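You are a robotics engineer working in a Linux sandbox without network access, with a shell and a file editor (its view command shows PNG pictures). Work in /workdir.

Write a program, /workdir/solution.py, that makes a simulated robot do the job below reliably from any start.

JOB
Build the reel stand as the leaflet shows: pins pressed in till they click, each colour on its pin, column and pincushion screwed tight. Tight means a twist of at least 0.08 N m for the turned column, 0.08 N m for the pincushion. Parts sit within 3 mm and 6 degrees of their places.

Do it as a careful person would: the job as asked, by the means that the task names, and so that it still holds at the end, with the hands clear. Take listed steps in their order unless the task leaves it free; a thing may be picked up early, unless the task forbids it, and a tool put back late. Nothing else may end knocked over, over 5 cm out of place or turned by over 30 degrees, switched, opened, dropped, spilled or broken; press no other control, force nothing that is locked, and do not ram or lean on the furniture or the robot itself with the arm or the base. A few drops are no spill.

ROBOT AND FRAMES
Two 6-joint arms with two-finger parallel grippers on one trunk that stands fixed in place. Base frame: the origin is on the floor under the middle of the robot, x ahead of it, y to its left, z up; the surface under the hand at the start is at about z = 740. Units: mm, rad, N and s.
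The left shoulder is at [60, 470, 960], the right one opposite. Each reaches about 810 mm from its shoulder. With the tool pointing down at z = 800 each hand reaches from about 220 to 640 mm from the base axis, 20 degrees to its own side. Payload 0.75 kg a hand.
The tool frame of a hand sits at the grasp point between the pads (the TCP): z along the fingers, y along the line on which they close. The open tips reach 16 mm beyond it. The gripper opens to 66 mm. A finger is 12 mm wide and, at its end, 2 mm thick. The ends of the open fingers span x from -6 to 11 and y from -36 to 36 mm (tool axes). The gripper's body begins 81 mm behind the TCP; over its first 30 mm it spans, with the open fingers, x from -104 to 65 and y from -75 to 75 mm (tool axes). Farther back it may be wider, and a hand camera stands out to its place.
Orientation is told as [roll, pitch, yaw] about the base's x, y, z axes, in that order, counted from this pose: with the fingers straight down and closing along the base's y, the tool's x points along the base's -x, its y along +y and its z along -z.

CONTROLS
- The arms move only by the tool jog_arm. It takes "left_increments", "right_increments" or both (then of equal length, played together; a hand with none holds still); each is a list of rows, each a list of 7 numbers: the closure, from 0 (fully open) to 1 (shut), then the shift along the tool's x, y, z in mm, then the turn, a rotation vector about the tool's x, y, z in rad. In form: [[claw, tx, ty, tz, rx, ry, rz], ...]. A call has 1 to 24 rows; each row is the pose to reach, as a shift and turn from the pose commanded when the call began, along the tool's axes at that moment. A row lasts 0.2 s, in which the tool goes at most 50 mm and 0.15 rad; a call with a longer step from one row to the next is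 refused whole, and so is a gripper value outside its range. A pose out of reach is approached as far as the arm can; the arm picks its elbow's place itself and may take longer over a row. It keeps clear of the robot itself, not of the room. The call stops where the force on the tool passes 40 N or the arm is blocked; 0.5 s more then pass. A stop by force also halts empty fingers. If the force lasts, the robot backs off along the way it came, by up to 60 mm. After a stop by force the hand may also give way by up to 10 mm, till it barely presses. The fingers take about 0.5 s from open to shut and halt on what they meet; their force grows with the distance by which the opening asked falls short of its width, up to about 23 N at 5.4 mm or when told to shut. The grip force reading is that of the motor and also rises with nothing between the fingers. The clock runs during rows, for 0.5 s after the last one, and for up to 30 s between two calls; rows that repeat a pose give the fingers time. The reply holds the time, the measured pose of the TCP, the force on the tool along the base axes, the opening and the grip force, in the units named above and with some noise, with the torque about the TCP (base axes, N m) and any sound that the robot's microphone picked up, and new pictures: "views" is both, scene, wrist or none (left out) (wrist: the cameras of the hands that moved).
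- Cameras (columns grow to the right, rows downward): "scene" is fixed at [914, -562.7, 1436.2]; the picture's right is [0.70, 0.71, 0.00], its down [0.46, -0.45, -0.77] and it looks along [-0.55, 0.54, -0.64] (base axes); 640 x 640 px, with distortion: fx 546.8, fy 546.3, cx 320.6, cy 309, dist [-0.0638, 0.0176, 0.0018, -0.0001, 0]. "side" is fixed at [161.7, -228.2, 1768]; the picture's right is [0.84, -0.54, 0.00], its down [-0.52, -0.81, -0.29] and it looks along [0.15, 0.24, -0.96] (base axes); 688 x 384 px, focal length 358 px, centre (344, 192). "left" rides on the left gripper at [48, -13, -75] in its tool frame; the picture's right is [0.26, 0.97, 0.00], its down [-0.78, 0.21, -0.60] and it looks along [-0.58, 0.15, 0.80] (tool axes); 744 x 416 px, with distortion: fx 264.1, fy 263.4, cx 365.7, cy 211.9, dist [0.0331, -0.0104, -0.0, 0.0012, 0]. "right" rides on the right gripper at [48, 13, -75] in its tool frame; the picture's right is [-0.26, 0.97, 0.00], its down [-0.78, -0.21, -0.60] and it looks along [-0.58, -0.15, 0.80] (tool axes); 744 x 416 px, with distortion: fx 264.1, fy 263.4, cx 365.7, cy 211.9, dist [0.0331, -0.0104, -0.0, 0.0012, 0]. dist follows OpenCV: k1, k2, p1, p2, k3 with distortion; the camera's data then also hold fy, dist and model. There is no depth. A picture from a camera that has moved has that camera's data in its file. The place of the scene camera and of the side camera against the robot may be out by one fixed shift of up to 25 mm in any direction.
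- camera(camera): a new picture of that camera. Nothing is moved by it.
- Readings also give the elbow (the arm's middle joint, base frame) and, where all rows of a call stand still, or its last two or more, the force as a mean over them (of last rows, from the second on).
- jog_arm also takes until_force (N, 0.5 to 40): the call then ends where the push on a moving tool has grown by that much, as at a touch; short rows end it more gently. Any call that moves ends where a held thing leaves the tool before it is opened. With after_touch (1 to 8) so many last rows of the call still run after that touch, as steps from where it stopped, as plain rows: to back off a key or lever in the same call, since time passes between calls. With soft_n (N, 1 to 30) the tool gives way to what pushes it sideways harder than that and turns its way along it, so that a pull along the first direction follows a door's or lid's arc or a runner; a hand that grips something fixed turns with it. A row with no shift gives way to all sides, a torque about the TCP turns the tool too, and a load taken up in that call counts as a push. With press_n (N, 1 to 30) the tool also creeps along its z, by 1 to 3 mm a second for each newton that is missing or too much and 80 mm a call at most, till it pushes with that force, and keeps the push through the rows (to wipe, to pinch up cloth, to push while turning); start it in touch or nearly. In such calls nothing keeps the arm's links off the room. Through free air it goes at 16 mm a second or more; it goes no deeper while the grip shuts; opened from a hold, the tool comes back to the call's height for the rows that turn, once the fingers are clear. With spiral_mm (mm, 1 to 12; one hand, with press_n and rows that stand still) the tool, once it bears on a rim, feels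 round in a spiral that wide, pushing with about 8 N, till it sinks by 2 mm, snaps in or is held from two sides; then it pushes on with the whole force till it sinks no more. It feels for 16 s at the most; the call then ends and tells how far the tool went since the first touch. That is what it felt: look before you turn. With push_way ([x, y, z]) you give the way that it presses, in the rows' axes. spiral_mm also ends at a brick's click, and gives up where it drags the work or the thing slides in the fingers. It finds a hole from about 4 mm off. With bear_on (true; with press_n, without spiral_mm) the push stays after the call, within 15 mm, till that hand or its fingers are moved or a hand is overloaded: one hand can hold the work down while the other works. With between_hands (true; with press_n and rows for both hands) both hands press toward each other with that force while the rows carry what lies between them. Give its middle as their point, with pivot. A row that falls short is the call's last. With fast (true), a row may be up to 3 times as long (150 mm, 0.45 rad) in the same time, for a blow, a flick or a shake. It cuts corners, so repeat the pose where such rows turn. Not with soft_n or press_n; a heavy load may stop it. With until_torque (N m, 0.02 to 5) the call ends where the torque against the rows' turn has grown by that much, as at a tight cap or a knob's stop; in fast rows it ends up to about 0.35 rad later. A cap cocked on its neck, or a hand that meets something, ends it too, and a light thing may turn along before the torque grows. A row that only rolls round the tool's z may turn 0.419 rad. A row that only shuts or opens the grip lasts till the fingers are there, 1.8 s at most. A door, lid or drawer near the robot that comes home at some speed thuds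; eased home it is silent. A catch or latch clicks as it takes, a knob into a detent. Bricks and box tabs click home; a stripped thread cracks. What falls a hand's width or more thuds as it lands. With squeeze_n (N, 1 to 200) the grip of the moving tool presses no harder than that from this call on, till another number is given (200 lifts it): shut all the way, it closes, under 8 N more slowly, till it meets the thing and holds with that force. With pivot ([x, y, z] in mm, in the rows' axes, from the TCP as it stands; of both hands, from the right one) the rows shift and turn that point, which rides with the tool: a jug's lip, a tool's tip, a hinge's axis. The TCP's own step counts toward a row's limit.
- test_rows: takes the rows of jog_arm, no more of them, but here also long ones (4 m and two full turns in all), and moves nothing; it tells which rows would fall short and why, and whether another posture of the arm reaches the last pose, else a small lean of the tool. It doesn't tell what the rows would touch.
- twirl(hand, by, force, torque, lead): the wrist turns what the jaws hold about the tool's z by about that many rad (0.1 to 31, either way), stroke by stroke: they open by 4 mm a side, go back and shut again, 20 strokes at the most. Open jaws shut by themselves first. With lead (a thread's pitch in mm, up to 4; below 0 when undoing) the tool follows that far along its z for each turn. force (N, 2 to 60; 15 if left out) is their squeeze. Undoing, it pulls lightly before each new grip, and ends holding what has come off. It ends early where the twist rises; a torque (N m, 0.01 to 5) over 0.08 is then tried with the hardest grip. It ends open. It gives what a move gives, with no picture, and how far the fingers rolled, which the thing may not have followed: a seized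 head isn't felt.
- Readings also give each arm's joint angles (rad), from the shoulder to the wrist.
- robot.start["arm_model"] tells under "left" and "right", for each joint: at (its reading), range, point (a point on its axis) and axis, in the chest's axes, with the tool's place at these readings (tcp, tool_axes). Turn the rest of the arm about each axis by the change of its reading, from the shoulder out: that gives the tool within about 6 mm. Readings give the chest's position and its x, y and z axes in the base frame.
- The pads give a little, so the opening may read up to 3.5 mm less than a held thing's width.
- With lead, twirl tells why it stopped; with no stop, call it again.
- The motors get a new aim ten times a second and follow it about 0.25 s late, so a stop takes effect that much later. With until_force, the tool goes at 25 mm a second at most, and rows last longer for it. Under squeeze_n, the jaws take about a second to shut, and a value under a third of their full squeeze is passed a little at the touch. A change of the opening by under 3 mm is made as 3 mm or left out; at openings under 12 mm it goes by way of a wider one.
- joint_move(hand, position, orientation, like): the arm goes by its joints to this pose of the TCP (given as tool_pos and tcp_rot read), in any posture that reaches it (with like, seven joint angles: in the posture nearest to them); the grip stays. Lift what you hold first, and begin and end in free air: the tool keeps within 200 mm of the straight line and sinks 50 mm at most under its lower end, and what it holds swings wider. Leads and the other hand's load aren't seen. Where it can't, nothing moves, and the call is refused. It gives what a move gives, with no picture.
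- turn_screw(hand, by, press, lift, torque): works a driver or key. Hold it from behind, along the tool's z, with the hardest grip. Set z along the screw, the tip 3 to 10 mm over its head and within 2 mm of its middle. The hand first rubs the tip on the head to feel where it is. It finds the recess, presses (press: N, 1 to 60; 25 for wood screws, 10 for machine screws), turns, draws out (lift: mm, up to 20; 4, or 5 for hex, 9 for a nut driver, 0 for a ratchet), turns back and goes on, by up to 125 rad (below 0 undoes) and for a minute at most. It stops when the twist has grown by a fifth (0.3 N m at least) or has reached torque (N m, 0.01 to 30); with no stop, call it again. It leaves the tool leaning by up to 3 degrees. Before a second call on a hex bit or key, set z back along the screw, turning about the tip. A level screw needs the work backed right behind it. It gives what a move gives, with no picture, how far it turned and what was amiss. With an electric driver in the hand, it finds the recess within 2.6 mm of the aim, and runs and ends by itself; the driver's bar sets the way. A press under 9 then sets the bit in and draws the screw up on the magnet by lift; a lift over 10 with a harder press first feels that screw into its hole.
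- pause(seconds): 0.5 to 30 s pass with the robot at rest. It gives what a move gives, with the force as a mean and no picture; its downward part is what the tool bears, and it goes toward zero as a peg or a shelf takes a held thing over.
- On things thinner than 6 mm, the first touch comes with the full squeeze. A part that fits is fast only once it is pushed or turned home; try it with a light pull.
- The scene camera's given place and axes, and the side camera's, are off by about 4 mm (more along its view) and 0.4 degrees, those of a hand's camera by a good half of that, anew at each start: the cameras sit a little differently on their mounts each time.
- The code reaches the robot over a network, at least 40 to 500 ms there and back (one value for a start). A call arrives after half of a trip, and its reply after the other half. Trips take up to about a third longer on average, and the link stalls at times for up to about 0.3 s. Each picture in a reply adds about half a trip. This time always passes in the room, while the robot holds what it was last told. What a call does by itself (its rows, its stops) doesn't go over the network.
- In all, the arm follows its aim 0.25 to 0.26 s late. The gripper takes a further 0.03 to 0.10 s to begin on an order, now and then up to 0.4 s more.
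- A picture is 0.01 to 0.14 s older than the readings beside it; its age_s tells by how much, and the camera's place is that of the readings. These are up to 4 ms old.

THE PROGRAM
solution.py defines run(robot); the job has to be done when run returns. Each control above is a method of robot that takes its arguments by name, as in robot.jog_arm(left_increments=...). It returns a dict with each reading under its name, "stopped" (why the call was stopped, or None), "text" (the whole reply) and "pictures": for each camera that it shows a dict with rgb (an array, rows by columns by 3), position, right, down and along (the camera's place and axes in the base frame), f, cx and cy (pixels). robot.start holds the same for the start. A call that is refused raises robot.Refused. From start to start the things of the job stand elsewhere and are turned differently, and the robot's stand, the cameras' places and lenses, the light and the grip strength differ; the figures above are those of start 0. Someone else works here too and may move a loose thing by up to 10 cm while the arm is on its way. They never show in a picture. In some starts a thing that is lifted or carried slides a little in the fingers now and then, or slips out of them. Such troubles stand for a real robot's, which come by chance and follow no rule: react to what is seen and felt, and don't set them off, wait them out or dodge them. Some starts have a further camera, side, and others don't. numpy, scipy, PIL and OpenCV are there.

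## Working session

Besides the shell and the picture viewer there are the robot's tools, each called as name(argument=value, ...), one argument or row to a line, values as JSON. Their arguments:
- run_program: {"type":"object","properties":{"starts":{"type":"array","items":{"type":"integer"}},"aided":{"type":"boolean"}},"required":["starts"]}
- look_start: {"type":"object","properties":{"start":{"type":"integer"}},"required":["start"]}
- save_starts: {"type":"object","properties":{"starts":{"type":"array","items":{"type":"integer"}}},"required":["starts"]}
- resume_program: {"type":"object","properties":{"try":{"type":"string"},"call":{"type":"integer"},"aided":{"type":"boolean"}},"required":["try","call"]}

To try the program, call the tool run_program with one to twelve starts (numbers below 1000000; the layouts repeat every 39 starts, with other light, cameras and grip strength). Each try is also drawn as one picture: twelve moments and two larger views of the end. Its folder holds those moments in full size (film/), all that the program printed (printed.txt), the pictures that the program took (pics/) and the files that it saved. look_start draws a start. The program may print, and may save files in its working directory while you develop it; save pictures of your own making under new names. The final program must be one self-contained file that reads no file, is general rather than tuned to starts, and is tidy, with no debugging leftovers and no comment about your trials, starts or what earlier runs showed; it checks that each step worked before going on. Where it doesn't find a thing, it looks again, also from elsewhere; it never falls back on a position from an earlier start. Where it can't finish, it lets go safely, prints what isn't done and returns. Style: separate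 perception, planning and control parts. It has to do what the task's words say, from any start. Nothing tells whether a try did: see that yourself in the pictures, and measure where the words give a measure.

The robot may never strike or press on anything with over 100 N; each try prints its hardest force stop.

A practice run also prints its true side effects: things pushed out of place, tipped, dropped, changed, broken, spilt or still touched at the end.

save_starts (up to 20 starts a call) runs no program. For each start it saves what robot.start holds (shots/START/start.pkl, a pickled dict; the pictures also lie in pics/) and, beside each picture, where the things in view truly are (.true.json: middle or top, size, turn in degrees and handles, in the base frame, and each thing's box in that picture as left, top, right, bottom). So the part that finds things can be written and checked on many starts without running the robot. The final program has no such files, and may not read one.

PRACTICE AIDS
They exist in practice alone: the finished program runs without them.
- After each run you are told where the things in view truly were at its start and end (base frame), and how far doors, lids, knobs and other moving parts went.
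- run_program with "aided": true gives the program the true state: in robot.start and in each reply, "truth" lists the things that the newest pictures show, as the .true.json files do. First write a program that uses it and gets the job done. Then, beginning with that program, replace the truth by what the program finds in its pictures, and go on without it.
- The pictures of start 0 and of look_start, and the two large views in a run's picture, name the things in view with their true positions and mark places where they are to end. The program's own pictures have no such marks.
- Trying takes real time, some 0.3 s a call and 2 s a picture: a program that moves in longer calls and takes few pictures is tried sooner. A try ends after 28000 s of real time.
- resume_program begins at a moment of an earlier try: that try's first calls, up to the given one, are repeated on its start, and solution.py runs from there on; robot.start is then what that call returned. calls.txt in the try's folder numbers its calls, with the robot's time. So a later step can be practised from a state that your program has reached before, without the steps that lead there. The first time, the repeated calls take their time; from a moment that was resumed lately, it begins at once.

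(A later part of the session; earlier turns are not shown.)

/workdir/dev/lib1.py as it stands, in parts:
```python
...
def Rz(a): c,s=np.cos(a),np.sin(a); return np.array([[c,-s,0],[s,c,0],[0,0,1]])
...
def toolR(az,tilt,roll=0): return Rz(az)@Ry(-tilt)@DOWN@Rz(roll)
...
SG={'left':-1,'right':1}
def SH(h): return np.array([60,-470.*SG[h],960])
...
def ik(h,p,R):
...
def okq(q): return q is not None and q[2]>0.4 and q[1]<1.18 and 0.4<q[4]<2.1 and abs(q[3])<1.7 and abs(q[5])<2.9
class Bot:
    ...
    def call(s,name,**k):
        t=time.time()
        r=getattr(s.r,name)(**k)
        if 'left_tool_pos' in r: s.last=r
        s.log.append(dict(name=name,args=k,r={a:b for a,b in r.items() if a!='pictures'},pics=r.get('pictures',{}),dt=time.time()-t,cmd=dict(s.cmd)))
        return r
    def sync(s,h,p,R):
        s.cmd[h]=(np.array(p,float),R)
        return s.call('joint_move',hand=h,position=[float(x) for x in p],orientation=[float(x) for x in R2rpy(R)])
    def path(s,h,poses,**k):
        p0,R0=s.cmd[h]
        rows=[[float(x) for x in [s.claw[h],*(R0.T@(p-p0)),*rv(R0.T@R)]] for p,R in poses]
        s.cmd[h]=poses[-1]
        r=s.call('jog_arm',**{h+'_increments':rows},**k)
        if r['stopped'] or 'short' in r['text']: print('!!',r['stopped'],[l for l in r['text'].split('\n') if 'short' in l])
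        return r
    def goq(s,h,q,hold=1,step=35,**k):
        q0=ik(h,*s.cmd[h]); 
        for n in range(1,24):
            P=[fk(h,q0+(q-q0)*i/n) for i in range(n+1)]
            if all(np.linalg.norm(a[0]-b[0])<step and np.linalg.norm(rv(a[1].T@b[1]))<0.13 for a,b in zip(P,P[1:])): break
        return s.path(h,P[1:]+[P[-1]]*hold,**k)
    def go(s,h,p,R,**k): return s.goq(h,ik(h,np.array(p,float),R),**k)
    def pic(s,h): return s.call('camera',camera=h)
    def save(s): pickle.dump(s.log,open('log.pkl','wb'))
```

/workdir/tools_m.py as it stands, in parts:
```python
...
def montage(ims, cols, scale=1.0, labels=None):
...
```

View /workdir/v/a.png

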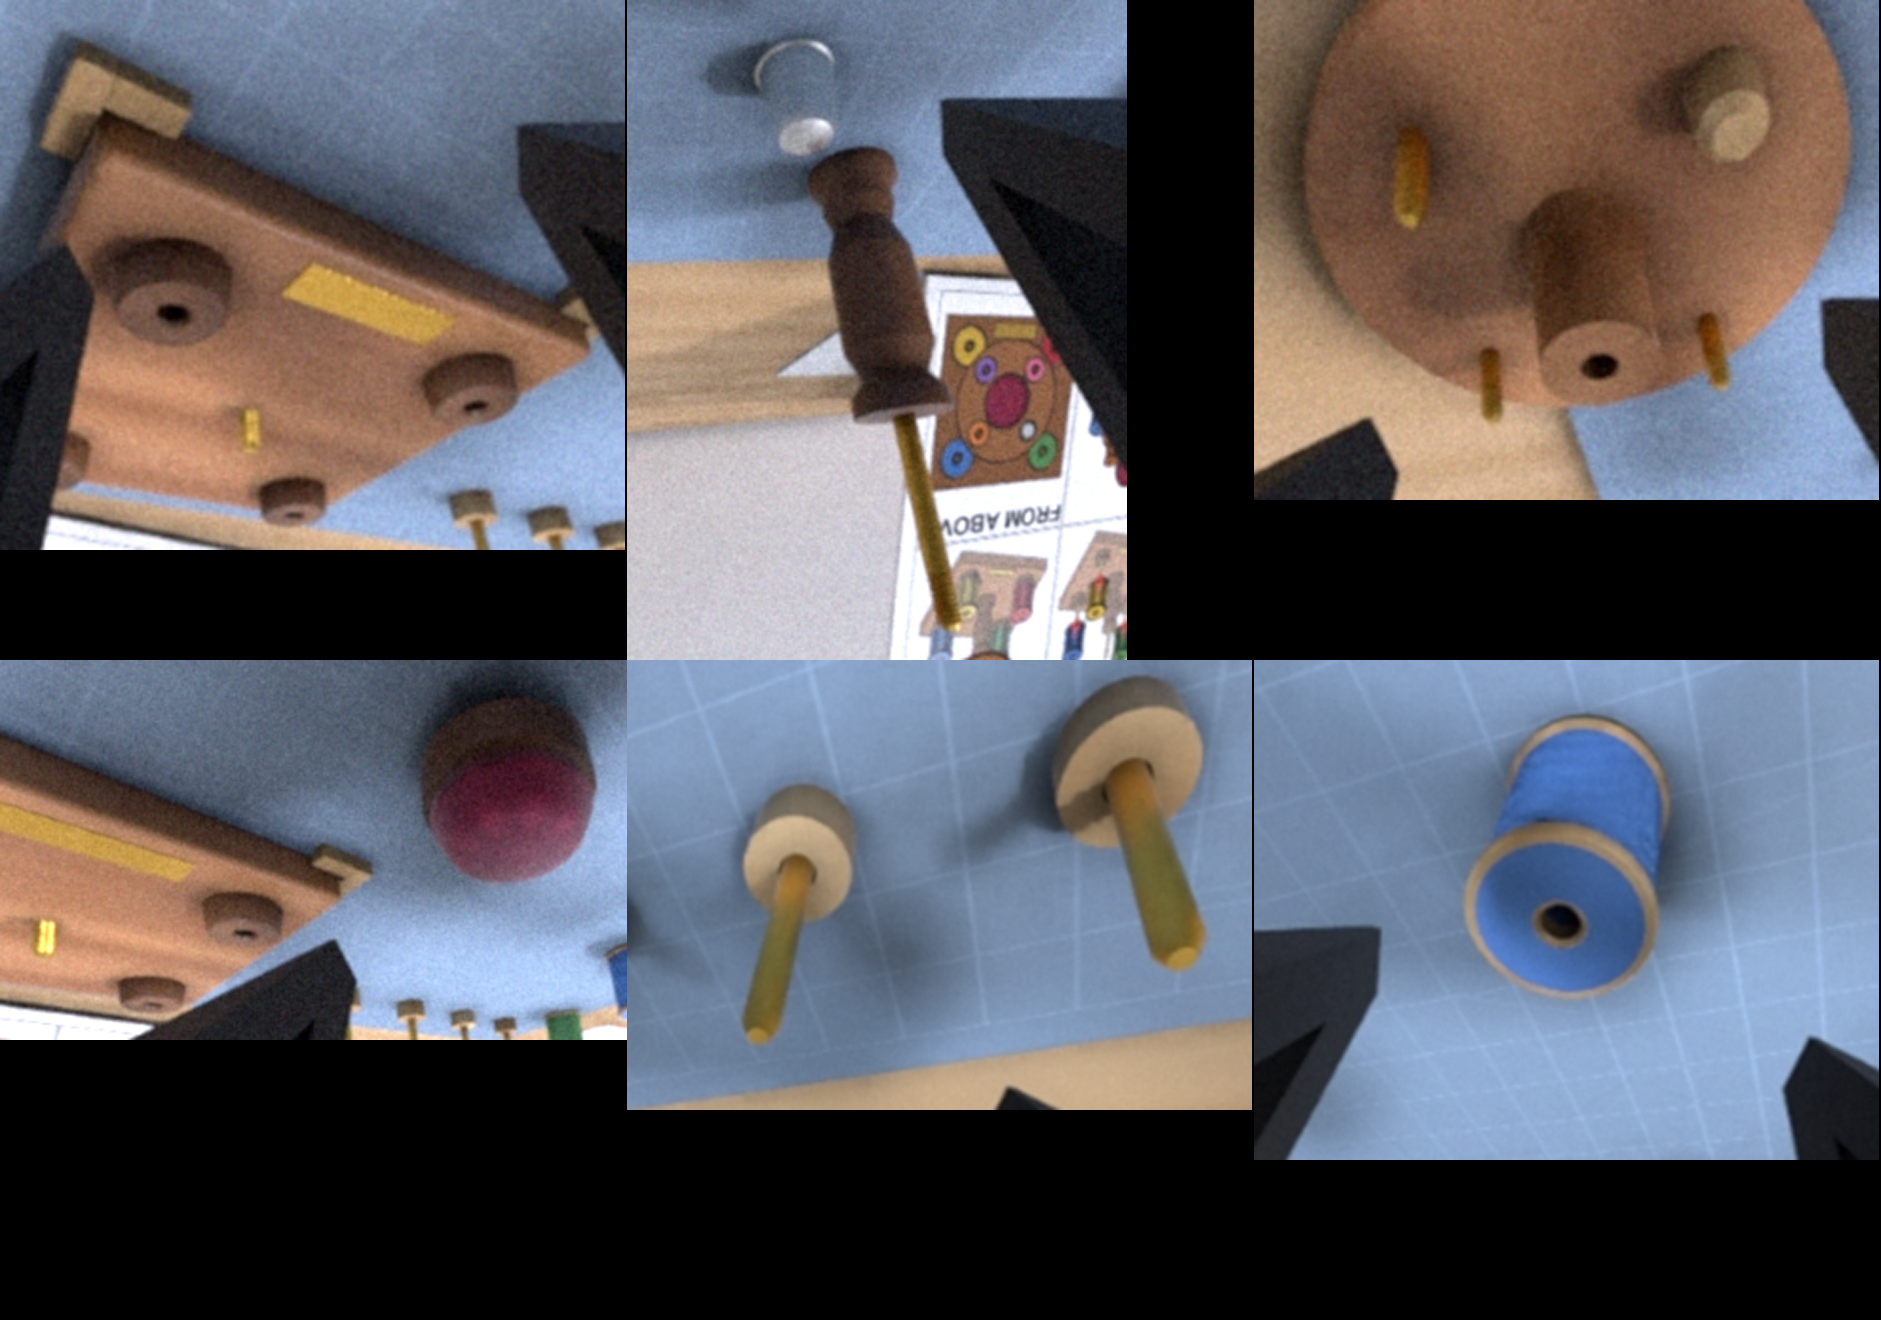

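```bash
cd /workdir; cat dev/lib1.py > solution.py; cat >> solution.py <<'E'
def run(robot):
    b=Bot(robot); rng=np.random.default_rng(int(robot.start['left_tool_pos'][0]*10))
    T=robot.start['truth']
    col=np.array([t for t in T if t['name']=='turned column'][0]['centre'])
    C=np.array([col[0]-55,col[1]+140,0.])
    def safe(h,p,R):
        q=ik(h,p,R)
        if not okq(q): return None
        # keep the hand off the column and the table
        for pt in [(0,0,16),(0,36,16),(0,-36,16),(65,75,-81),(65,-75,-81),(65,0,-81),(0,60,-40),(0,-60,-40),(0,0,-40),(0,0,-81)]:
            w=p+R@pt
            if w[2]<808 or (np.hypot(*(w-col)[:2])<50 and w[2]<885): return None
        return q
    def visit(h,c,n,zr):
        for k in range(n):
            for tr in range(500):
                az=np.arctan2(c[1]-SH(h)[1],c[0]-60)+rng.uniform(-.8,.8)
                R=toolR(az,rng.uniform(0,.8))
                p=np.array([c[0],c[1],rng.uniform(*zr)])+Rz(az)@[rng.uniform(-30,10),rng.uniform(-10,10),0]
                q=safe(h,p,R)
                if q is not None: break
            else: return
            if k==0:
                p0,R0=b.cmd[h]
                b.go(h,p0*[1,1,0]+[0,0,max(p0[2],900)]-R0[:,2]*25,R0)
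                up=ik(h,p*[1,1,0]+[0,0,900]-R[:,2]*25,R)
                if up is not None: b.goq(h,up)
            b.goq(h,q,views='wrist',hold=2)
    try:
        b.sync('left',[380,200,1000],toolR(-0.7,0.3))
        b.sync('right',[380,-200,1000],toolR(0.7,0.3))
        for c in (0,0.3,0.6,0.85,1,0):
            for h in SG: b.claw[h]=c
            rows=[[c,0,0,0,0,0,0]]*3
            b.call('jog_arm',left_increments=rows,right_increments=rows,views='wrist')
        b.go('left',[300,400,1000],toolR(-0.3,0))
        h='right'
        for t in sorted(T,key=lambda t:t['centre'][1]):
            if t['centre'][1]<30 and t['name'] in ('upper tier','small reel','silver thimble','pincushion'):
                visit(h,t['centre'],3 if t['name']!='small reel' else 1,(825,850))
        visit(h,col-[45,45,0],3,(830,900))
        p0,R0=b.cmd[h]; b.go(h,p0*[1,1,0]+[0,0,930]-R0[:,2]*25,R0)
        b.go('right',[300,-400,1000],toolR(0.3,0))
        h='left'
        visit(h,C+[0,20,0],5,(830,900))
        visit(h,C+[50,200,0],3,(825,850))
        for t in sorted(T,key=lambda t:t['centre'][1]):
            if t['name'] in ('large reel',) and t['centre'][1]>-30:
                visit(h,t['centre'],2,(825,850))
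    finally:
        b.save()
E
```

```text
(no output)
```

run_program(
  starts=[3,5,12,22,29,38],
  aided=true,
)

```text
start 3: the program ran to its end; ended at 164 s after 68 calls; force stops 0; side effects: none; picture: runs/007_start3/film.png
truly, at the start (base frame, mm): large reel middle [401.0, 274.0, 767.0], turned -43.0 degrees; large reel middle [375.0, 179.0, 767.0], turned -95.0 degrees; large reel middle [490.0, 64.0, 767.0], turned 2.0 degrees; large reel middle [290.0, 265.0, 767.0], turned -63.0 degrees; small reel middle [435.0, -296.0, 760.0], turned -36.0 degrees; small reel middle [273.0, -403.0, 756.0], turned 88.0 degrees; small reel middle [265.0, -154.0, 751.0], turned -98.0 degrees; upper tier middle [362.0, -413.0, 765.0], turned 8.0 degrees; silver thimble middle [315.0, 20.0, 757.0], turned -19.0 degrees; reel pin middle [543.0, 225.0, 774.0], turned -90.0 degrees; reel pin middle [543.0, 170.0, 774.0], turned -90.0 degrees; reel pin middle [543.0, 115.0, 774.0], turned -90.0 degrees; reel pin middle [543.0, 60.0, 774.0], turned -90.0 degrees; turned column middle [548.0, -230.0, 807.0], turned -90.0 degrees; pincushion middle [376.0, -63.0, 766.0], turned 177.0 degrees; stand parts board middle [448.0, -90.0, 749.0], turned -90.0 degrees
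truly, at the end (base frame, mm): large reel middle [401.0, 274.0, 767.0], turned -43.0 degrees; large reel middle [375.0, 179.0, 767.0], turned -95.0 degrees; large reel middle [490.0, 64.0, 767.0], turned 2.0 degrees; large reel middle [290.0, 265.0, 767.0], turned -63.0 degrees; small reel middle [435.0, -296.0, 760.0], turned -36.0 degrees; small reel middle [273.0, -403.0, 756.0], turned 88.0 degrees; small reel middle [265.0, -154.0, 751.0], turned -98.0 degrees; upper tier middle [362.0, -413.0, 765.0], turned 8.0 degrees; silver thimble middle [315.0, 20.0, 757.0], turned -19.0 degrees; reel pin middle [543.0, 225.0, 774.0], turned -90.0 degrees; reel pin middle [542.0, 167.0, 774.0], turned -97.0 degrees; reel pin middle [543.0, 115.0, 774.0], turned -90.0 degrees; reel pin middle [543.0, 60.0, 774.0], turned -90.0 degrees; turned column middle [548.0, -230.0, 807.0], turned -90.0 degrees; pincushion middle [376.0, -63.0, 766.0], turned 177.0 degrees; teal stitched napkin middle [636.0, 502.0, 741.0], its own corners [[768.0, 380.0, 741.0], [759.0, 624.0, 742.0], [513.0, 618.0, 741.0], [521.0, 374.0, 743.0]], 100% lying open

start 5: the program ran to its end; ended at 127 s after 63 calls; force stops 0; side effects: none; picture: runs/007_start5/film.png
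truly, at the start (base frame, mm): large reel middle [393.0, 298.0, 765.0], turned -146.0 degrees; large reel middle [502.0, 118.0, 767.0], turned -12.0 degrees; large reel middle [504.0, 184.0, 767.0], turned -91.0 degrees; large reel middle [291.0, 140.0, 767.0], turned -154.0 degrees; small reel middle [274.0, -342.0, 756.0], turned -111.0 degrees; small reel middle [595.0, -348.0, 760.0], turned 176.0 degrees; small reel middle [310.0, -278.0, 760.0], turned 178.0 degrees; upper tier middle [434.0, -343.0, 765.0], turned 6.0 degrees; silver thimble middle [264.0, -178.0, 749.0], turned 84.0 degrees; reel pin middle [543.0, 225.0, 774.0], turned -90.0 degrees; reel pin middle [543.0, 170.0, 774.0], turned -90.0 degrees; reel pin middle [543.0, 115.0, 774.0], turned -90.0 degrees; reel pin middle [543.0, 60.0, 774.0], turned -90.0 degrees; turned column middle [548.0, -230.0, 807.0], turned -90.0 degrees; pincushion middle [456.0, 40.0, 766.0], turned 165.0 degrees; stand parts board middle [448.0, -90.0, 749.0], turned -90.0 degrees
truly, at the end (base frame, mm): large reel middle [393.0, 298.0, 765.0], turned -146.0 degrees; large reel middle [502.0, 118.0, 767.0], turned -12.0 degrees; large reel middle [504.0, 184.0, 767.0], turned -91.0 degrees; large reel middle [291.0, 140.0, 767.0], turned -154.0 degrees; small reel middle [274.0, -342.0, 756.0], turned -111.0 degrees; small reel middle [595.0, -348.0, 760.0], turned 176.0 degrees; small reel middle [310.0, -278.0, 760.0], turned 178.0 degrees; upper tier middle [434.0, -343.0, 765.0], turned 6.0 degrees; silver thimble middle [264.0, -178.0, 749.0], turned 84.0 degrees; reel pin middle [543.0, 225.0, 774.0], turned -90.0 degrees; reel pin middle [543.0, 170.0, 774.0], turned -90.0 degrees; reel pin middle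 [543.0, 115.0, 774.0], turned -90.0 degrees; reel pin middle [543.0, 60.0, 774.0], turned -90.0 degrees; turned column middle [548.0, -230.0, 807.0], turned -90.0 degrees; pincushion middle [456.0, 40.0, 766.0], turned 165.0 degrees; stand foot middle [493.0, -90.0, 760.0], turned -90.0 degrees
!! None ["right hand out of reach, approached as far as the arm can: row 5 (row 5: the arm would meet the robot's body; short by 5.0 mm and 0.105 rad)"]

start 12: the program crashed; ended at 66 s after 34 calls; force stops 0; side effects: none; picture: runs/007_start12/film.png
truly, at the start (base frame, mm): large reel middle [436.0, 181.0, 767.0], turned -174.0 degrees; large reel middle [388.0, 322.0, 767.0], turned 78.0 degrees; large reel middle [286.0, 353.0, 764.0], turned 64.0 degrees; large reel middle [272.0, 247.0, 767.0], turned 90.0 degrees; small reel middle [399.0, -350.0, 760.0], turned -165.0 degrees; small reel middle [387.0, -286.0, 760.0], turned -78.0 degrees; small reel middle [282.0, 63.0, 760.0], turned 109.0 degrees; upper tier middle [544.0, -348.0, 765.0], turned -78.0 degrees; silver thimble middle [269.0, 117.0, 757.0], turned -88.0 degrees; reel pin middle [493.0, 275.0, 774.0], turned -90.0 degrees; reel pin middle [493.0, 220.0, 774.0], turned -90.0 degrees; reel pin middle [493.0, 165.0, 774.0], turned -90.0 degrees; reel pin middle [493.0, 110.0, 774.0], turned -90.0 degrees; turned column middle [498.0, -180.0, 807.0], turned -90.0 degrees; pincushion middle [335.0, 128.0, 766.0], turned -175.0 degrees; stand parts board middle [398.0, -40.0, 749.0], turned -90.0 degrees
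truly, at the end (base frame, mm): large reel middle [436.0, 181.0, 767.0], turned -174.0 degrees; large reel middle [388.0, 322.0, 767.0], turned 78.0 degrees; large reel middle [286.0, 353.0, 764.0], turned 64.0 degrees; large reel middle [272.0, 247.0, 767.0], turned 90.0 degrees; small reel middle [399.0, -350.0, 760.0], turned -165.0 degrees; small reel middle [387.0, -286.0, 760.0], turned -78.0 degrees; small reel middle [282.0, 63.0, 760.0], turned 109.0 degrees; upper tier middle [544.0, -348.0, 765.0], turned -78.0 degrees; silver thimble middle [269.0, 117.0, 757.0], turned -88.0 degrees; reel pin middle [493.0, 275.0, 774.0], turned -90.0 degrees; reel pin middle [493.0, 220.0, 774.0], turned -90.0 degrees; reel pin middle [493.0, 165.0, 774.0], turned -90.0 degrees; reel pin middle [493.0, 110.0, 774.0], turned -90.0 degrees; turned column middle [498.0, -180.0, 807.0], turned -90.0 degrees; pincushion middle [335.0, 128.0, 766.0], turned -175.0 degrees; stand foot middle [443.0, -40.0, 760.0], turned -90.0 degrees
Traceback (most recent call last):
  File "solution.py", line 105, in run
    visit(h,C+[50,200,0],3,(825,850))
    ~~~~~^^^^^^^^^^^^^^^^^^^^^^^^^^^^
  File "solution.py", line 84, in visit
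    b.go(h,p0*[1,1,0]+[0,0,max(p0[2],900)]-R0[:,2]*25,R0)
    ~~~~^^^^^^^^^^^^^^^^^^^^^^^^^^^^^^^^^^^^^^^^^^^^^^^^^
  File "solution.py", line 57, in go
    def go(s,h,p,R,**k): return s.goq(h,ik(h,np.array(p,float),R),**k)
                                ~~~~~^^^^^^^^^^^^^^^^^^^^^^^^^^^^^^^^^
  File "solution.py", line 54, in goq
    P=[fk(h,q0+(q-q0)*i/n) for i in range(n+1)]
                ~^~~
TypeError: unsupported operand type(s) for -: 'NoneType' and 'float'

start 22: the program ran to its end; ended at 122 s after 65 calls; force stops 0; side effects: none; picture: runs/007_start22/film.png
truly, at the start (base frame, mm): large reel middle [372.0, 262.0, 767.0], turned -73.0 degrees; large reel middle [431.0, 215.0, 767.0], turned 169.0 degrees; large reel middle [271.0, 268.0, 764.0], turned -49.0 degrees; large reel middle [368.0, 203.0, 767.0], turned 163.0 degrees; small reel middle [397.0, -292.0, 760.0], turned -9.0 degrees; small reel middle [428.0, -209.0, 760.0], turned -31.0 degrees; small reel middle [504.0, 138.0, 760.0], turned -80.0 degrees; upper tier middle [546.0, -237.0, 765.0], turned -70.0 degrees; silver thimble middle [316.0, -160.0, 757.0], turned -83.0 degrees; reel pin middle [543.0, 325.0, 774.0], turned -90.0 degrees; reel pin middle [543.0, 270.0, 774.0], turned -90.0 degrees; reel pin middle [543.0, 215.0, 774.0], turned -90.0 degrees; reel pin middle [543.0, 160.0, 774.0], turned -90.0 degrees; turned column middle [548.0, -130.0, 807.0], turned -90.0 degrees; pincushion middle [348.0, -18.0, 766.0], turned -164.0 degrees; stand parts board middle [448.0, 10.0, 749.0], turned -90.0 degrees
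truly, at the end (base frame, mm): large reel middle [372.0, 262.0, 767.0], turned -73.0 degrees; large reel middle [431.0, 215.0, 767.0], turned 169.0 degrees; large reel middle [271.0, 268.0, 764.0], turned -49.0 degrees; large reel middle [368.0, 203.0, 767.0], turned 163.0 degrees; small reel middle [397.0, -292.0, 760.0], turned -9.0 degrees; small reel middle [428.0, -209.0, 760.0], turned -31.0 degrees; small reel middle [504.0, 138.0, 760.0], turned -80.0 degrees; upper tier middle [546.0, -237.0, 765.0], turned -70.0 degrees; silver thimble middle [316.0, -160.0, 757.0], turned -83.0 degrees; reel pin middle [543.0, 325.0, 774.0], turned -90.0 degrees; reel pin middle [543.0, 215.0, 774.0], turned -90.0 degrees; reel pin middle [543.0, 160.0, 774.0], turned -90.0 degrees; turned column middle [548.0, -130.0, 807.0], turned -90.0 degrees; pincushion middle [348.0, -18.0, 766.0], turned -164.0 degrees; stand parts board middle [448.0, 10.0, 749.0], turned -90.0 degrees; stand foot middle [493.0, 10.0, 760.0], turned -90.0 degrees

start 29: the program ran to its end; ended at 118 s after 54 calls; force stops 0; side effects: none; picture: runs/007_start29/film.png
truly, at the start (base frame, mm): large reel middle [343.0, 182.0, 767.0], turned 89.0 degrees; large reel middle [440.0, 311.0, 767.0], turned 150.0 degrees; large reel middle [379.0, 315.0, 767.0], turned -105.0 degrees; large reel middle [331.0, -57.0, 767.0], turned 119.0 degrees; small reel middle [320.0, -403.0, 760.0], turned -76.0 degrees; small reel middle [396.0, -357.0, 760.0], turned -172.0 degrees; small reel middle [400.0, -186.0, 760.0], turned -159.0 degrees; upper tier middle [505.0, -379.0, 765.0], turned -77.0 degrees; silver thimble middle [299.0, 59.0, 757.0], turned 110.0 degrees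; reel pin middle [543.0, 275.0, 774.0], turned -90.0 degrees; reel pin middle [543.0, 220.0, 774.0], turned -90.0 degrees; reel pin middle [543.0, 165.0, 774.0], turned -90.0 degrees; reel pin middle [543.0, 110.0, 774.0], turned -90.0 degrees; turned column middle [548.0, -180.0, 807.0], turned -90.0 degrees; pincushion middle [453.0, 99.0, 766.0], turned -141.0 degrees; stand parts board middle [448.0, -40.0, 749.0], turned -90.0 degrees
truly, at the end (base frame, mm): large reel middle [343.0, 182.0, 767.0], turned 89.0 degrees; large reel middle [440.0, 311.0, 767.0], turned 150.0 degrees; large reel middle [379.0, 315.0, 767.0], turned -105.0 degrees; large reel middle [331.0, -57.0, 767.0], turned 119.0 degrees; small reel middle [320.0, -403.0, 760.0], turned -76.0 degrees; small reel middle [396.0, -357.0, 760.0], turned -172.0 degrees; small reel middle [400.0, -186.0, 760.0], turned -159.0 degrees; upper tier middle [505.0, -379.0, 765.0], turned -77.0 degrees; silver thimble middle [299.0, 59.0, 757.0], turned 110.0 degrees; reel pin middle [543.0, 275.0, 774.0], turned -90.0 degrees; reel pin middle [543.0, 220.0, 774.0], turned -90.0 degrees; reel pin middle [543.0, 165.0, 774.0], turned -90.0 degrees; reel pin middle [543.0, 110.0, 774.0], turned -90.0 degrees; turned column middle [548.0, -180.0, 807.0], turned -90.0 degrees; pincushion middle [453.0, 99.0, 766.0], turned -141.0 degrees; teal stitched napkin middle [636.0, 552.0, 741.0], its own corners [[768.0, 430.0, 741.0], [759.0, 674.0, 742.0], [513.0, 668.0, 741.0], [521.0, 424.0, 743.0]], 100% lying open

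start 38: the program ran to its end; ended at 125 s after 59 calls; force stops 0; side effects: none; picture: runs/007_start38/film.png
truly, at the start (base frame, mm): large reel middle [438.0, 259.0, 767.0], turned 117.0 degrees; large reel middle [394.0, -151.0, 767.0], turned -78.0 degrees; large reel middle [497.0, 136.0, 767.0], turned 48.0 degrees; large reel middle [280.0, 219.0, 765.0], turned 93.0 degrees; small reel middle [515.0, -373.0, 760.0], turned -31.0 degrees; small reel middle [267.0, -354.0, 751.0], turned -81.0 degrees; small reel middle [334.0, -132.0, 760.0], turned -162.0 degrees; upper tier middle [462.0, -250.0, 765.0], turned -10.0 degrees; silver thimble middle [270.0, -98.0, 748.0], turned 88.0 degrees; reel pin middle [543.0, 275.0, 774.0], turned -90.0 degrees; reel pin middle [543.0, 220.0, 774.0], turned -90.0 degrees; reel pin middle [543.0, 165.0, 774.0], turned -90.0 degrees; reel pin middle [543.0, 110.0, 774.0], turned -90.0 degrees; turned column middle [548.0, -180.0, 807.0], turned -90.0 degrees; pincushion middle [371.0, 30.0, 766.0], turned 47.0 degrees; stand parts board middle [448.0, -40.0, 749.0], turned -90.0 degrees
truly, at the end (base frame, mm): large reel middle [438.0, 259.0, 767.0], turned 117.0 degrees; large reel middle [394.0, -151.0, 767.0], turned -78.0 degrees; large reel middle [497.0, 136.0, 767.0], turned 48.0 degrees; large reel middle [280.0, 219.0, 765.0], turned 93.0 degrees; small reel middle [515.0, -373.0, 760.0], turned -31.0 degrees; small reel middle [267.0, -354.0, 751.0], turned -81.0 degrees; small reel middle [334.0, -132.0, 760.0], turned -162.0 degrees; upper tier middle [462.0, -250.0, 765.0], turned -10.0 degrees; silver thimble middle [270.0, -98.0, 748.0], turned 88.0 degrees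; reel pin middle [543.0, 275.0, 774.0], turned -90.0 degrees; reel pin middle [543.0, 220.0, 774.0], turned -90.0 degrees; reel pin middle [543.0, 165.0, 774.0], turned -90.0 degrees; reel pin middle [543.0, 110.0, 774.0], turned -90.0 degrees; turned column middle [548.0, -180.0, 807.0], turned -90.0 degrees; pincushion middle [371.0, 30.0, 766.0], turned 47.0 degrees; stand parts board middle [448.0, -40.0, 749.0], turned -90.0 degrees
```

```bash
cd /workdir; cat > dev/ve.py <<'E'
import numpy as np, cv2
from scipy.spatial import ConvexHull
from scipy.spatial.transform import Rotation
def rot(v): return cv2.Rodrigues(np.asarray(v,float))[0]
def rvec(R): return Rotation.from_matrix(R).as_rotvec()
def unit(v): return v/np.maximum(np.linalg.norm(v,axis=-1,keepdims=True),1e-12)
def pose(R=np.eye(3),p=(0,0,0)):
    T=np.eye(4);T[:3,:3]=R;T[:3,3]=p;return T
def inv(T): return pose(T[:3,:3].T,-T[:3,:3].T@T[:3,3])
def carry(T,P): return np.asarray(P,float)@T[:3,:3].T+T[:3,3]
def nudge(T,d): return pose(rot(d[3:])@T[:3,:3],T[:3,3]+d[:3])

COL=dict(mat=(100,120,150),table=(165,130,92),wall=(170,170,175),oak=(155,100,65),walnut=(98,62,45),beech=(170,135,95),
 brass=(150,115,35),plate=(175,135,45),dark=(25,15,12),black=(24,23,24),steel=(150,150,155),velvet=(112,35,55),
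 red=(175,45,50),yellow=(190,155,50),green=(85,140,75),blue=(70,110,175),pink=(195,90,130),purple=(115,70,150),orange=(205,115,50))

class Lathe:
    def __init__(s,profile,at=(0,0)):
        s.rz=np.array([p[:2] for p in profile],float)
        s.colours=np.array([COL[p[2]] for p in profile[:-1]],float)
        s.at=np.array([*at,0.])
        lo,hi=s.rz[:,1].min(),s.rz[:,1].max()
        s.centre=s.at+[0,0,(lo+hi)/2]; s.radius=np.hypot(s.rz[:,0],s.rz[:,1]-(lo+hi)/2).max()
        s.step=np.diff(s.rz,axis=0); s.normal=unit(s.step[:,::-1]*[1,-1])
    def cast(s,o,d):
        o=o-s.at; r0,z0=s.rz[:-1].T; dr,dz=s.step.T; flat=np.abs(dz)<1e-6
        k=dr/np.where(flat,1,dz); m=r0+k*(o[2]-z0); dzr=d[:,2:]
        a=(d[:,:2]**2).sum(1)[:,None]-(k*dzr)**2; b=(d[:,:2]@o[:2])[:,None]-m*k*dzr; c=o[:2]@o[:2]-m*m
        with np.errstate(invalid='ignore',divide='ignore'):
            t=(-b-np.sign(dz)*np.sqrt(b*b-a*c))/a
            t=np.where(flat,(z0-o[2])/dzr,t)
            r=np.hypot(o[0]+t*d[:,:1],o[1]+t*d[:,1:2])
            u=np.where(flat,(r-r0)/dr,(o[2]+t*dzr-z0)/dz)
            t=np.where((u>=0)&(u<=1)&(t>0),t,np.inf)
        j=t.argmin(1); t=t[np.arange(len(d)),j]
        radial=unit(o[:2]+np.minimum(t,1e6)[:,None]*d[:,:2])
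        return t,np.c_[radial*s.normal[j,:1],s.normal[j,1]],s.colours[j]
    def edges(s,o,pitch):
        pitch*=max(np.linalg.norm(o-s.centre),40); o=o-s.at; P=[];D=[]
        for r,z in s.rz:
            if r>0:
                n=int(np.clip(2*np.pi*r/pitch,10,90)); a=(np.arange(n)+.5)*2*np.pi/n
                P.append(np.c_[r*np.cos(a),r*np.sin(a),np.full(n,z)]); D.append(np.c_[-np.sin(a),np.cos(a),np.zeros(n)])
        far=np.hypot(o[0],o[1])+1e-9
        for (r,z),(dr,dz),(nr,nz) in zip(s.rz,s.step,s.normal):
            n=int(np.hypot(dr,dz)/pitch+.5)
            if nr<.1 or n==0: continue
            c=(r-(o[2]-z)*nz/nr)/far
            if abs(c)<1:
                u=(np.arange(n)+.5)/n
                for a in np.arctan2(o[1],o[0])+np.arccos(c)*np.array([1,-1]):
                    P.append(np.c_[np.outer(r+u*dr,[np.cos(a),np.sin(a)]),z+u*dz]); D.append(np.tile([dr*np.cos(a),dr*np.sin(a),dz],(n,1)))
        return np.vstack(P)+s.at,unit(np.vstack(D))

class Hull:
    def __init__(s,corners,colour):
        s.corners=np.array(corners,float); h=ConvexHull(s.corners); s.colour=np.array(COL[colour],float)
        s.planes=np.unique(h.equations.round(6),axis=0)
        s.centre=(s.corners.min(0)+s.corners.max(0))/2; s.radius=np.linalg.norm(s.corners-s.centre,axis=1).max()
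        s.lines=[s.corners[np.delete(h.simplices[i],k)] for i in range(len(h.simplices)) for k,j in enumerate(h.neighbors[i])
                 if j>i and h.equations[i,:3]@h.equations[j,:3]<.999]
    def cast(s,o,d):
        rate=d@s.planes[:,:3].T
        with np.errstate(invalid='ignore',divide='ignore'):
            t=-(s.planes[:,:3]@o+s.planes[:,3])/rate
        enter=np.where(rate<0,t,-np.inf); j=enter.argmax(1); t_in=enter.max(1)
        t=np.where((t_in>0)&(t_in<np.where(rate>=0,t,np.inf).min(1)),t_in,np.inf)
        return t,s.planes[j,:3],np.tile(s.colour,(len(d),1))
    def edges(s,o,pitch):
        P=[];D=[]
        for a,b in s.lines:
            L=np.linalg.norm(b-a); e=(b-a)/L; foot=(o-a)@e; gap=max(np.linalg.norm(o-a-foot*e),40)
            lo,hi=np.arctan(-foot/gap),np.arctan((L-foot)/gap); n=int((hi-lo)/pitch+.5)
            u=foot+gap*np.tan(lo+(hi-lo)*(np.arange(n)+.5)/max(n,1))
            P.append(a+u[:,None]*e); D.append(np.tile(e,(n,1)))
        return np.vstack(P),np.vstack(D)
def box(x,y,z,colour): return Hull([(a,b,c) for a in x for b in y for c in z],colour)

class Body:
    def __init__(s,name,solids,T,in_hand=False):
        s.name=name;s.solids=solids;s.T=T;s.in_hand=in_hand

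class View:
    def __init__(s,pic):
        s.f=pic['f']; s.c=np.array([pic['cx'],pic['cy']]); rgb=pic['rgb']; s.size=np.array(rgb.shape[1::-1])
        K=np.array([[s.f,0,s.c[0]],[0,pic.get('fy',s.f),s.c[1]],[0,0,1]]); K2=K.copy(); K2[1,1]=s.f
        mx,my=cv2.initUndistortRectifyMap(K,np.array(pic.get('dist',np.zeros(5)),float),None,K2,tuple(s.size),cv2.CV_32FC1)
        s.rgb=cv2.remap(rgb.astype(np.float32),mx,my,cv2.INTER_CUBIC,borderMode=cv2.BORDER_REPLICATE)
        s.valid=(mx>1)&(my>1)&(mx<s.size[0]-2)&(my<s.size[1]-2)
        s.T=pose(Rotation.from_matrix(np.c_[pic['right'],pic['down'],pic['along']]).as_matrix(),pic['position'])
    def pixels(s,C): return C[...,:2]/C[...,2:]*s.f+s.c
    def project(s,P): return s.pixels(carry(inv(s.T),P))
    def rays(s,uv): return unit(np.concatenate([(uv-s.c)/s.f,np.ones(uv.shape[:-1]+(1,))],-1))
    def placed(s,b): return s.T@b.T if b.in_hand else b.T
    def sample(s,im,uv):
        uv=uv.astype(np.float32); return cv2.remap(im,uv[...,0],uv[...,1],cv2.INTER_LINEAR,borderMode=cv2.BORDER_REPLICATE)
    def cast(s,bodies,uv):
        shape=uv.shape[:-1]; d=s.rays(uv.reshape(-1,2))@s.T[:3,:3].T; o=s.T[:3,3]
        depth=np.full(len(d),np.inf); who=np.full(len(d),-1); colour=np.tile(np.array(COL['wall'],float),(len(d),1))
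        for i,b in enumerate(bodies):
            T=s.placed(b); R=T[:3,:3]; ob=(o-T[:3,3])@R
            for so in b.solids:
                v=R@(so.centre-ob); k=np.flatnonzero(d@v>np.sqrt(v@v-so.radius**2)) if v@v>so.radius**2 else np.arange(len(d))
                if len(k):
                    t,n,c=so.cast(ob,d[k]@R); m=t<depth[k]; k=k[m]
                    depth[k]=t[m]; who[k]=i; colour[k]=c[m]*(.62+.38*np.clip(n[m]@R[2],-.3,1))[:,None]
        return depth.reshape(shape),who.reshape(shape),colour.reshape(shape+(3,))

MIX=np.array([[.25,.35,.2],[1.,-1.,0],[.5,.5,-1.]]).T
STEP=.5; HALF=10
def profile_kernel(sigma):
    at=(np.arange(2*HALF)-HALF+.5)*STEP; mid=(at[1:]+at[:-1])/2
    K=np.exp(-.5*((mid[:,None]-mid)/sigma)**2)*STEP/(sigma*np.sqrt(2*np.pi))
    return at,mid,K
class Edges:
    def __init__(s,view,bodies,wanted,pitch=5,sigma=1.3):
        o=view.T[:3,3]; P=[];D=[];W=[];S=[]
        for i,b in enumerate(bodies):
            if not wanted(b): continue
            T=view.placed(b); C=inv(view.T)@T
            for j,so in enumerate(b.solids):
                c=carry(C,so.centre)
                if c[2]+so.radius<10 or (np.abs(c[:2])-so.radius*1.8>(c[2]*view.size/2/view.f)*1.1).any(): continue
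                p,d=so.edges((o-T[:3,3])@T[:3,:3],pitch/view.f)
                P.append(carry(C,p));D.append(d@C[:3,:3].T);W.append(np.full(len(p),i));S.append(np.full(len(p),j))
        P,D,W,S=np.vstack(P),np.vstack(D),np.concatenate(W),np.concatenate(S)
        k=P[:,2]>15; P,D,W,S=P[k],D[k],W[k],S[k]; uv=view.pixels(P)
        k=((uv>6)&(uv<view.size-7)).all(1); P,D,W,S,uv=P[k],D[k],W[k],S[k],uv[k]
        t=unit(D[:,:2]*P[:,2:]-P[:,:2]*D[:,2:]); n=t[:,::-1]*[1,-1]
        depth,who,col=view.cast(bodies,uv[:,None]+n[:,None]*np.array([-.2,.2])[:,None])
        far=np.linalg.norm(P,axis=1)
        k=(np.abs(depth.min(1)-far)<.012*far+1)&(np.linalg.norm((col[:,0]-col[:,1])@MIX,axis=1)>12)&view.valid[uv[:,1].astype(int),uv[:,0].astype(int)]
        s.P,s.who,s.solid,s.uv,s.n=P[k],W[k],S[k],uv[k],n[k]
        at,mid,K=profile_kernel(sigma)
        depth,who,col=view.cast(bodies,s.uv[:,None]+s.n[:,None]*at[:,None])
        s.near=who
        s.expect=np.einsum('ij,njc->nic',K,np.diff(col@MIX,axis=1)); s.window=np.exp(-.5*(mid/2.2)**2)
    def keep(s,k):
        for a in ('P','who','solid','uv','n','expect','near'): setattr(s,a,getattr(s,a)[k])
    def search(s,view,im,reach):
        m=int(reach/STEP); at=(np.arange(2*(HALF+m))-HALF-m+.5)*STEP; t=s.n[:,::-1]*[-1,1]
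        line=s.uv[:,None]+s.n[:,None]*at[:,None]
        seen=np.diff(sum(view.sample(im,line+k*t[:,None]) for k in (-1.3,0,1.3))/3,axis=1)
        win=np.lib.stride_tricks.sliding_window_view(seen,2*HALF-1,axis=1)
        we=(s.expect*s.window[:,None]).astype(np.float32)
        cross=np.einsum('ndci,nic->nd',win,we); ee=(we*s.expect).sum((1,2))[:,None]
        oo=np.lib.stride_tricks.sliding_window_view((seen**2).sum(2),2*HALF-1,axis=1)@s.window
        s.score=cross/np.sqrt(ee*(oo+.02*ee+3))*np.minimum(1,(6*ee/np.maximum(oo,1e-6))**.25); s.shifts=np.arange(-m,m+1)*STEP
        s.strength=np.sqrt(ee[:,0])
        sc=s.score; a,b,c=sc[:,:-2],sc[:,1:-1],sc[:,2:]
        peak=(b>a)&(b>=c)&(b>.45)
        s.peak_at=s.shifts[1:-1]+STEP*np.where(peak,.5*(a-c)/np.minimum(a-2*b+c,-1e-6),0); s.peak=np.where(peak,(b-.45)/.55,0)
    def match(s,d,width):
        g=s.peak*np.exp(-.5*((s.peak_at-d[:,None])/width)**2); j=g.argmax(1); i=np.arange(len(j))
        return s.peak_at[i,j],g[i,j]

def twist_jac(view,E,origin):
    P=E.P; g=np.c_[E.n,-(E.n*P[:,:2]).sum(1)/P[:,2]]*view.f/P[:,2:]; g=g@view.T[:3,:3].T
    return np.c_[g,np.cross(carry(view.T,P)-origin,g)]
def diff(T,T0): return np.r_[T[:3,3]-T0[:3,3],rvec(T[:3,:3]@T0[:3,:3].T)]

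def fit(view,bodies,cam_cov,free={},wanted=lambda b:True,reaches=(12,5,2.5),mask=None):
    """free: {body: covariance of its twist (world axes, about its origin)}"""
    im=cv2.GaussianBlur(view.rgb,(0,0),.7)@MIX.astype(np.float32)
    keys=list(free); n=6*(1+len(keys)); info=np.zeros((n,n)); x=np.zeros(n)
    for i,c in enumerate([cam_cov]+[free[k] for k in keys]): info[6*i:6*i+6,6*i:6*i+6]=np.linalg.inv(c)
    for reach in reaches:
        E=Edges(view,bodies,wanted)
        if mask is not None: E.keep(~mask[E.uv[:,1].astype(int),E.uv[:,0].astype(int)])
        E.search(view,im,reach)
        J=np.zeros((len(E.P),n)); fixed=~np.array([b.in_hand for b in bodies])[E.who]
        J[fixed,:6]=-twist_jac(view,E,view.T[:3,3])[fixed]
        for i,b in enumerate(keys):
            k=E.who==bodies.index(b); J[k,6*i+6:6*i+12]=twist_jac(view,E,view.placed(b)[:3,3])[k]
        dx=np.zeros(n); trust=np.clip(E.strength/8,.15,1)
        for width in np.geomspace(reach,max(.9,reach/5),8):
            at,w=E.match(J@dx,width); w=w*trust/max(1,width/1.5)**2
            H=J.T@(J*w[:,None])+info; dx=np.linalg.solve(H,J.T@(w*at)-info@x)
        x+=dx
        for i,b in enumerate(keys):
            T=nudge(view.placed(b),dx[6*i+6:6*i+12]); b.T=inv(view.T)@T if b.in_hand else T
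        view.T=nudge(view.T,dx[:6])
    at,E.good=E.match(J@dx,1.2); E.res=at-J@dx; E.cov=np.linalg.inv(H); E.x=x;E.w=w
    return E

def coarse(view,bodies,wanted,mask=None,span=.13):
    E=Edges(view,bodies,wanted,pitch=7)
    if mask is not None: E.keep(~mask[E.uv[:,1].astype(int),E.uv[:,0].astype(int)])
    im=cv2.GaussianBlur(view.rgb,(0,0),2.5)@MIX.astype(np.float32)
    e=unit(E.expect.sum(1)); k=np.linalg.norm(E.expect.sum(1),axis=1)>15
    P,n,e=E.P[k],E.n[k],e[k]
    g=np.arange(-span,span+1e-6,.013); best=(-1,None)
    for roll in (-.05,-.025,0,.025,.05):
        W=np.array([(a,b,roll) for a in g for b in g]); R=Rotation.from_rotvec(W).as_matrix()
        uv=view.pixels(np.einsum('kij,nj->kni',R,P))
        o=view.sample(im,uv+3*n)-view.sample(im,uv-3*n)
        sc=(np.maximum((o*e).sum(2),0)**2/((o*o).sum(2)+60)*((uv>0)&(uv<view.size)).all(2)).mean(1)
        if sc.max()>best[0]: best=(sc.max(),R[sc.argmax()])
    view.T=view.T@pose(best[1].T)
    return best[0]

def draw(view,E,s=2,gain=1.5):
    im=cv2.resize(np.clip(view.rgb[...,::-1]*gain,0,255).astype(np.uint8),None,fx=s,fy=s,interpolation=cv2.INTER_CUBIC)
    good=getattr(E,'good',np.ones(len(E.uv)))
    for (u,v),g in zip(E.uv,good):
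        cv2.circle(im,(int(((u+.5)*s-.5)*16),int(((v+.5)*s-.5)*16)),20,(0,255,0) if g>.3 else (0,0,255),-1,cv2.LINE_AA,4)
    return im
E
cat > dev/geo.py <<'E'
from ve import *
G=dict(ft=14.,fch=2.,bx=45.,br=13.,bh=22.,bc=1.5,hr=3.3,sr=2.5,sh=28.,px0=-64.,px1=-50.,py=22.,kh=6.,kw=5.,kl=16.,kg=.7,
 or_=10.,oh=10.,oi=3.5,pc=1.5,pt=1.8,
 Lr=17.,Lh=42.,Lf=2.5,Lt=15.5,Ll=14.8,Li=4.8,Lb=3.6, Sr=11.5,Sh=28.,Sf=2.,St=10.2,Sl=9.8,Si=4.,Sb=3.,
 tr=51.,tt=8.,tc=1.,ur=10.,uh=38.,ub=3.,tp=36.,tpr=2.,tph=28.,gr=5.5,gh=22.,gc=1.,tyaw=0.,
 h0=9.,h1=8.2,h2=6.3,hz1=2.,hz2=19.,h3=4.,
 cr=24.,ch=14.,d0=23.,d1=22.,dz1=22.,d2=17.5,dz2=31.,d3=10.,dz3=37.5,
 c0=13.,cz0=5.,c1=10.,cz1=14.,c2=12.,cz2=22.,c3=12.,cz3=60.,c4=9.5,cz4=68.,c5=13.,cz5=74.,cz6=77.,crr=2.5)
def foot(g):
    h=70;c=g['fch'];t=g['ft']
    S=[Hull([(a*r,b*r,z) for a in (-1,1) for b in (-1,1) for r,z in ((h,0),(h,t-c),(h-c,t))],'oak'),
       box((g['px0'],g['px1']),(-g['py'],g['py']),(t-1,t+.05),'plate'),
       Lathe([(g['sr'],t,'brass'),(g['sr'],g['sh']-.7,'brass'),(g['sr']-.7,g['sh'],'brass'),(0,g['sh'],'')])]
    for a in (-1,1):
        for b in (-1,1):
            S.append(Lathe([(g['br'],t,'walnut'),(g['br'],g['bh']-g['bc'],'walnut'),(g['br']-g['bc'],g['bh'],'walnut'),(g['hr'],g['bh'],'dark'),(g['hr'],t+.5,'dark'),(0,t+.5,'')],(a*g['bx'],b*g['bx'])))
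    return S
def board(g):
    S=[box((-205,115),(-380,380),(-6,0),'mat'),box((-250,520),(-900,900),(-40,-6),'table')]
    i=70+g['kg'];o=i+g['kw'];l=i-g['kl']
    for a in (-1,1):
        for b in (-1,1):
            S+=[box((a*i,a*o),(b*l,b*o),(0,g['kh']),'beech'),box((a*l,a*i),(b*i,b*o),(0,g['kh']),'beech')]
    for k in range(4):
        S.append(Lathe([(g['or_'],0,'beech'),(g['or_'],g['oh'],'beech'),(g['oi'],g['oh'],'dark'),(g['oi'],.1,'dark'),(0,.1,'')],(50,150+55*k)))
    return S
def pin(g): return [Lathe([(0,0,'brass'),(g['pt'],0,'brass'),(3,g['pc'],'brass'),(3,57-g['pc'],'brass'),(g['pt'],57,'brass'),(0,57,'')])]
def reel(g,k,c):
    r,h,f,t,l,i,b=[g[k+x] for x in 'rhftlib']
    return [Lathe([(b,0,'beech'),(i,0,c),(l,0,'beech'),(r,0,'beech'),(r,f,'beech'),(t,f,c),(t,h-f,'beech'),(r,h-f,'beech'),(r,h,'beech'),(l,h,c),(i,h,'beech'),(b,h,'dark'),(b,0,'')])]
def tier(g):
    S=[Lathe([(0,0,'oak'),(g['tr'],0,'oak'),(g['tr'],g['tt']-g['tc'],'oak'),(g['tr']-g['tc'],g['tt'],'oak'),(g['ur'],g['tt'],'oak'),(g['ur'],g['uh'],'oak'),(g['ub'],g['uh'],'dark'),(g['ub'],1,'dark'),(0,1,'')])]
    for k in range(4):
        a=np.radians(45+90*k+g['tyaw']);at=g['tp']*np.array([np.cos(a),np.sin(a)])
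        S.append(Lathe([(g['gr'],g['tt'],'beech'),(g['gr'],g['gh']-g['gc'],'beech'),(g['gr']-g['gc'],g['gh'],'beech'),(0,g['gh'],'')],at) if k==0 else
                 Lathe([(g['tpr'],g['tt'],'brass'),(g['tpr'],g['tph']-1,'brass'),(g['tpr']-1,g['tph'],'brass'),(0,g['tph'],'')],at))
    return S
def thimble(g): return [Lathe([(7,0,'steel'),(g['h0'],0,'steel'),(g['h0'],g['hz1'],'steel'),(g['h1'],g['hz1'],'steel'),(g['h2'],g['hz2'],'steel'),(g['h3'],22,'steel'),(0,22,'')])]
def cushion(g): return [Lathe([(0,0,'walnut'),(g['cr'],0,'walnut'),(g['cr'],g['ch'],'walnut'),(g['d0'],g['ch'],'velvet'),(g['d1'],g['dz1'],'velvet'),(g['d2'],g['dz2'],'velvet'),(g['d3'],g['dz3'],'velvet'),(0,40,'')])]
def column(g): return [Lathe([(0,0,'walnut'),(g['c0'],0,'walnut')]+[(g[f'c{k}'],g[f'cz{k}'],'walnut') for k in range(6)]+[(g['c5'],g['cz6'],'walnut'),(g['crr'],g['cz6'],'brass'),(g['crr'],122,'brass'),(g['crr']-1,123,'brass'),(0,123,'')])]
E
cat > dev/data.py <<'E'
import sys,pickle,glob,json,os; sys.path.insert(0,'/workdir/dev')
from geo import *
import lib1
def truth(s):
    th={}
    for f in glob.glob(f'/workdir/shots/{s%39}/pics/*.true.json'):
        for t in json.load(open(f))['things']: th[(t['name'],tuple(t['centre']))]=t
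    return list(th.values())
def centre(s):
    t=[t for t in truth(s) if 'board' in t['name']][0]['centre']; return np.array([t[0]+45,t[1],746.])
def frames(run):
    for i,l in enumerate(pickle.load(open(f'/workdir/runs/{run}/log.pkl','rb'))):
        for h,p in l['pics'].items(): yield i,h,p,l
def dark_mask(v):
    b=cv2.GaussianBlur(v.rgb,(0,0),1.5); m=np.percentile(b.max(2),70)
    d=((b.max(2)<.3*m)&(b[...,0]<b[...,2]*1.35+3)).astype(np.uint8)
    d=cv2.morphologyEx(d,cv2.MORPH_OPEN,np.ones((5,5),np.uint8))
    n,lab,st,_=cv2.connectedComponentsWithStats(d)
    d=np.isin(lab,[i for i in range(1,n) if st[i,4]>3000]).astype(np.uint8)
    return cv2.dilate(d,np.ones((13,13),np.uint8))>0
def fixed(g,C):
    B=[Body('board',board(g),pose(p=C)),Body('foot',foot(g),pose(p=C)),Body('column',column(g),pose(p=C+[55,-140,0]))]
    B+=[Body('pin',pin(g),pose(p=C+[50,150+55*k,0])) for k in range(4)]
    return B
E
cat > dev/t1.py <<'E'
from data import *
import time
sys.path.insert(0,'/workdir'); from tools_m import montage
ims=[]
for run,s in (('006_start1',1),('006_start4',4)):
  C=centre(s)
  for i,h,p,l in list(frames(run))[1:12:4]:
    t=time.time();v=View(p);B=fixed(G,C);T0=v.T.copy();m=dark_mask(v)
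    sc=coarse(v,B,lambda b:True,m);t1=time.time()
    E=fit(v,B,np.diag(np.r_[[15]*3,[.06]*3]**2),mask=m,reaches=(14,8,4,2.5))
    d=diff(v.T,T0);print(i,round(sc,2),len(E.uv),(E.good>.3).mean().round(2),d[:3].round(1),np.degrees(d[3:]).round(2),round(t1-t,2),round(time.time()-t1,2))
    ims.append(draw(v,E,1.3,1.2))
cv2.imwrite('/workdir/v/a.png',montage(ims,2))
E
cd dev; python3 t1.py
```

```text
3 0.61 532 0.66 [-6.   6.4 -2.6] [-1.36 -2.33 -1.39] 0.17 0.12
7 0.61 533 0.62 [-6.5  7.1 -0.8] [-2.43 -2.19 -2.25] 0.15 0.11
11 0.6 831 0.65 [-8.2  0.6 -1.7] [-1.   -0.06 -0.57] 0.2 0.12
3 0.6 699 0.67 [-4.2 -2.8 -1.1] [-0.41 -0.19 -0.57] 0.19 0.11
7 0.63 623 0.68 [-6.1  2.8 -1.1] [ 0.14 -1.62 -0.17] 0.17 0.1
11 0.69 656 0.63 [-4.3  3.6  1.1] [-0.79 -0.62 -0.53] 0.18 0.12/workdir/dev/ve.py:148: RuntimeWarning: invalid value encountered in divide
  s.score=cross/np.sqrt(ee*(oo+.02*ee+3))*np.minimum(1,(6*ee/np.maximum(oo,1e-6))**.25); s.shifts=np.arange(-m,m+1)*STEP
```

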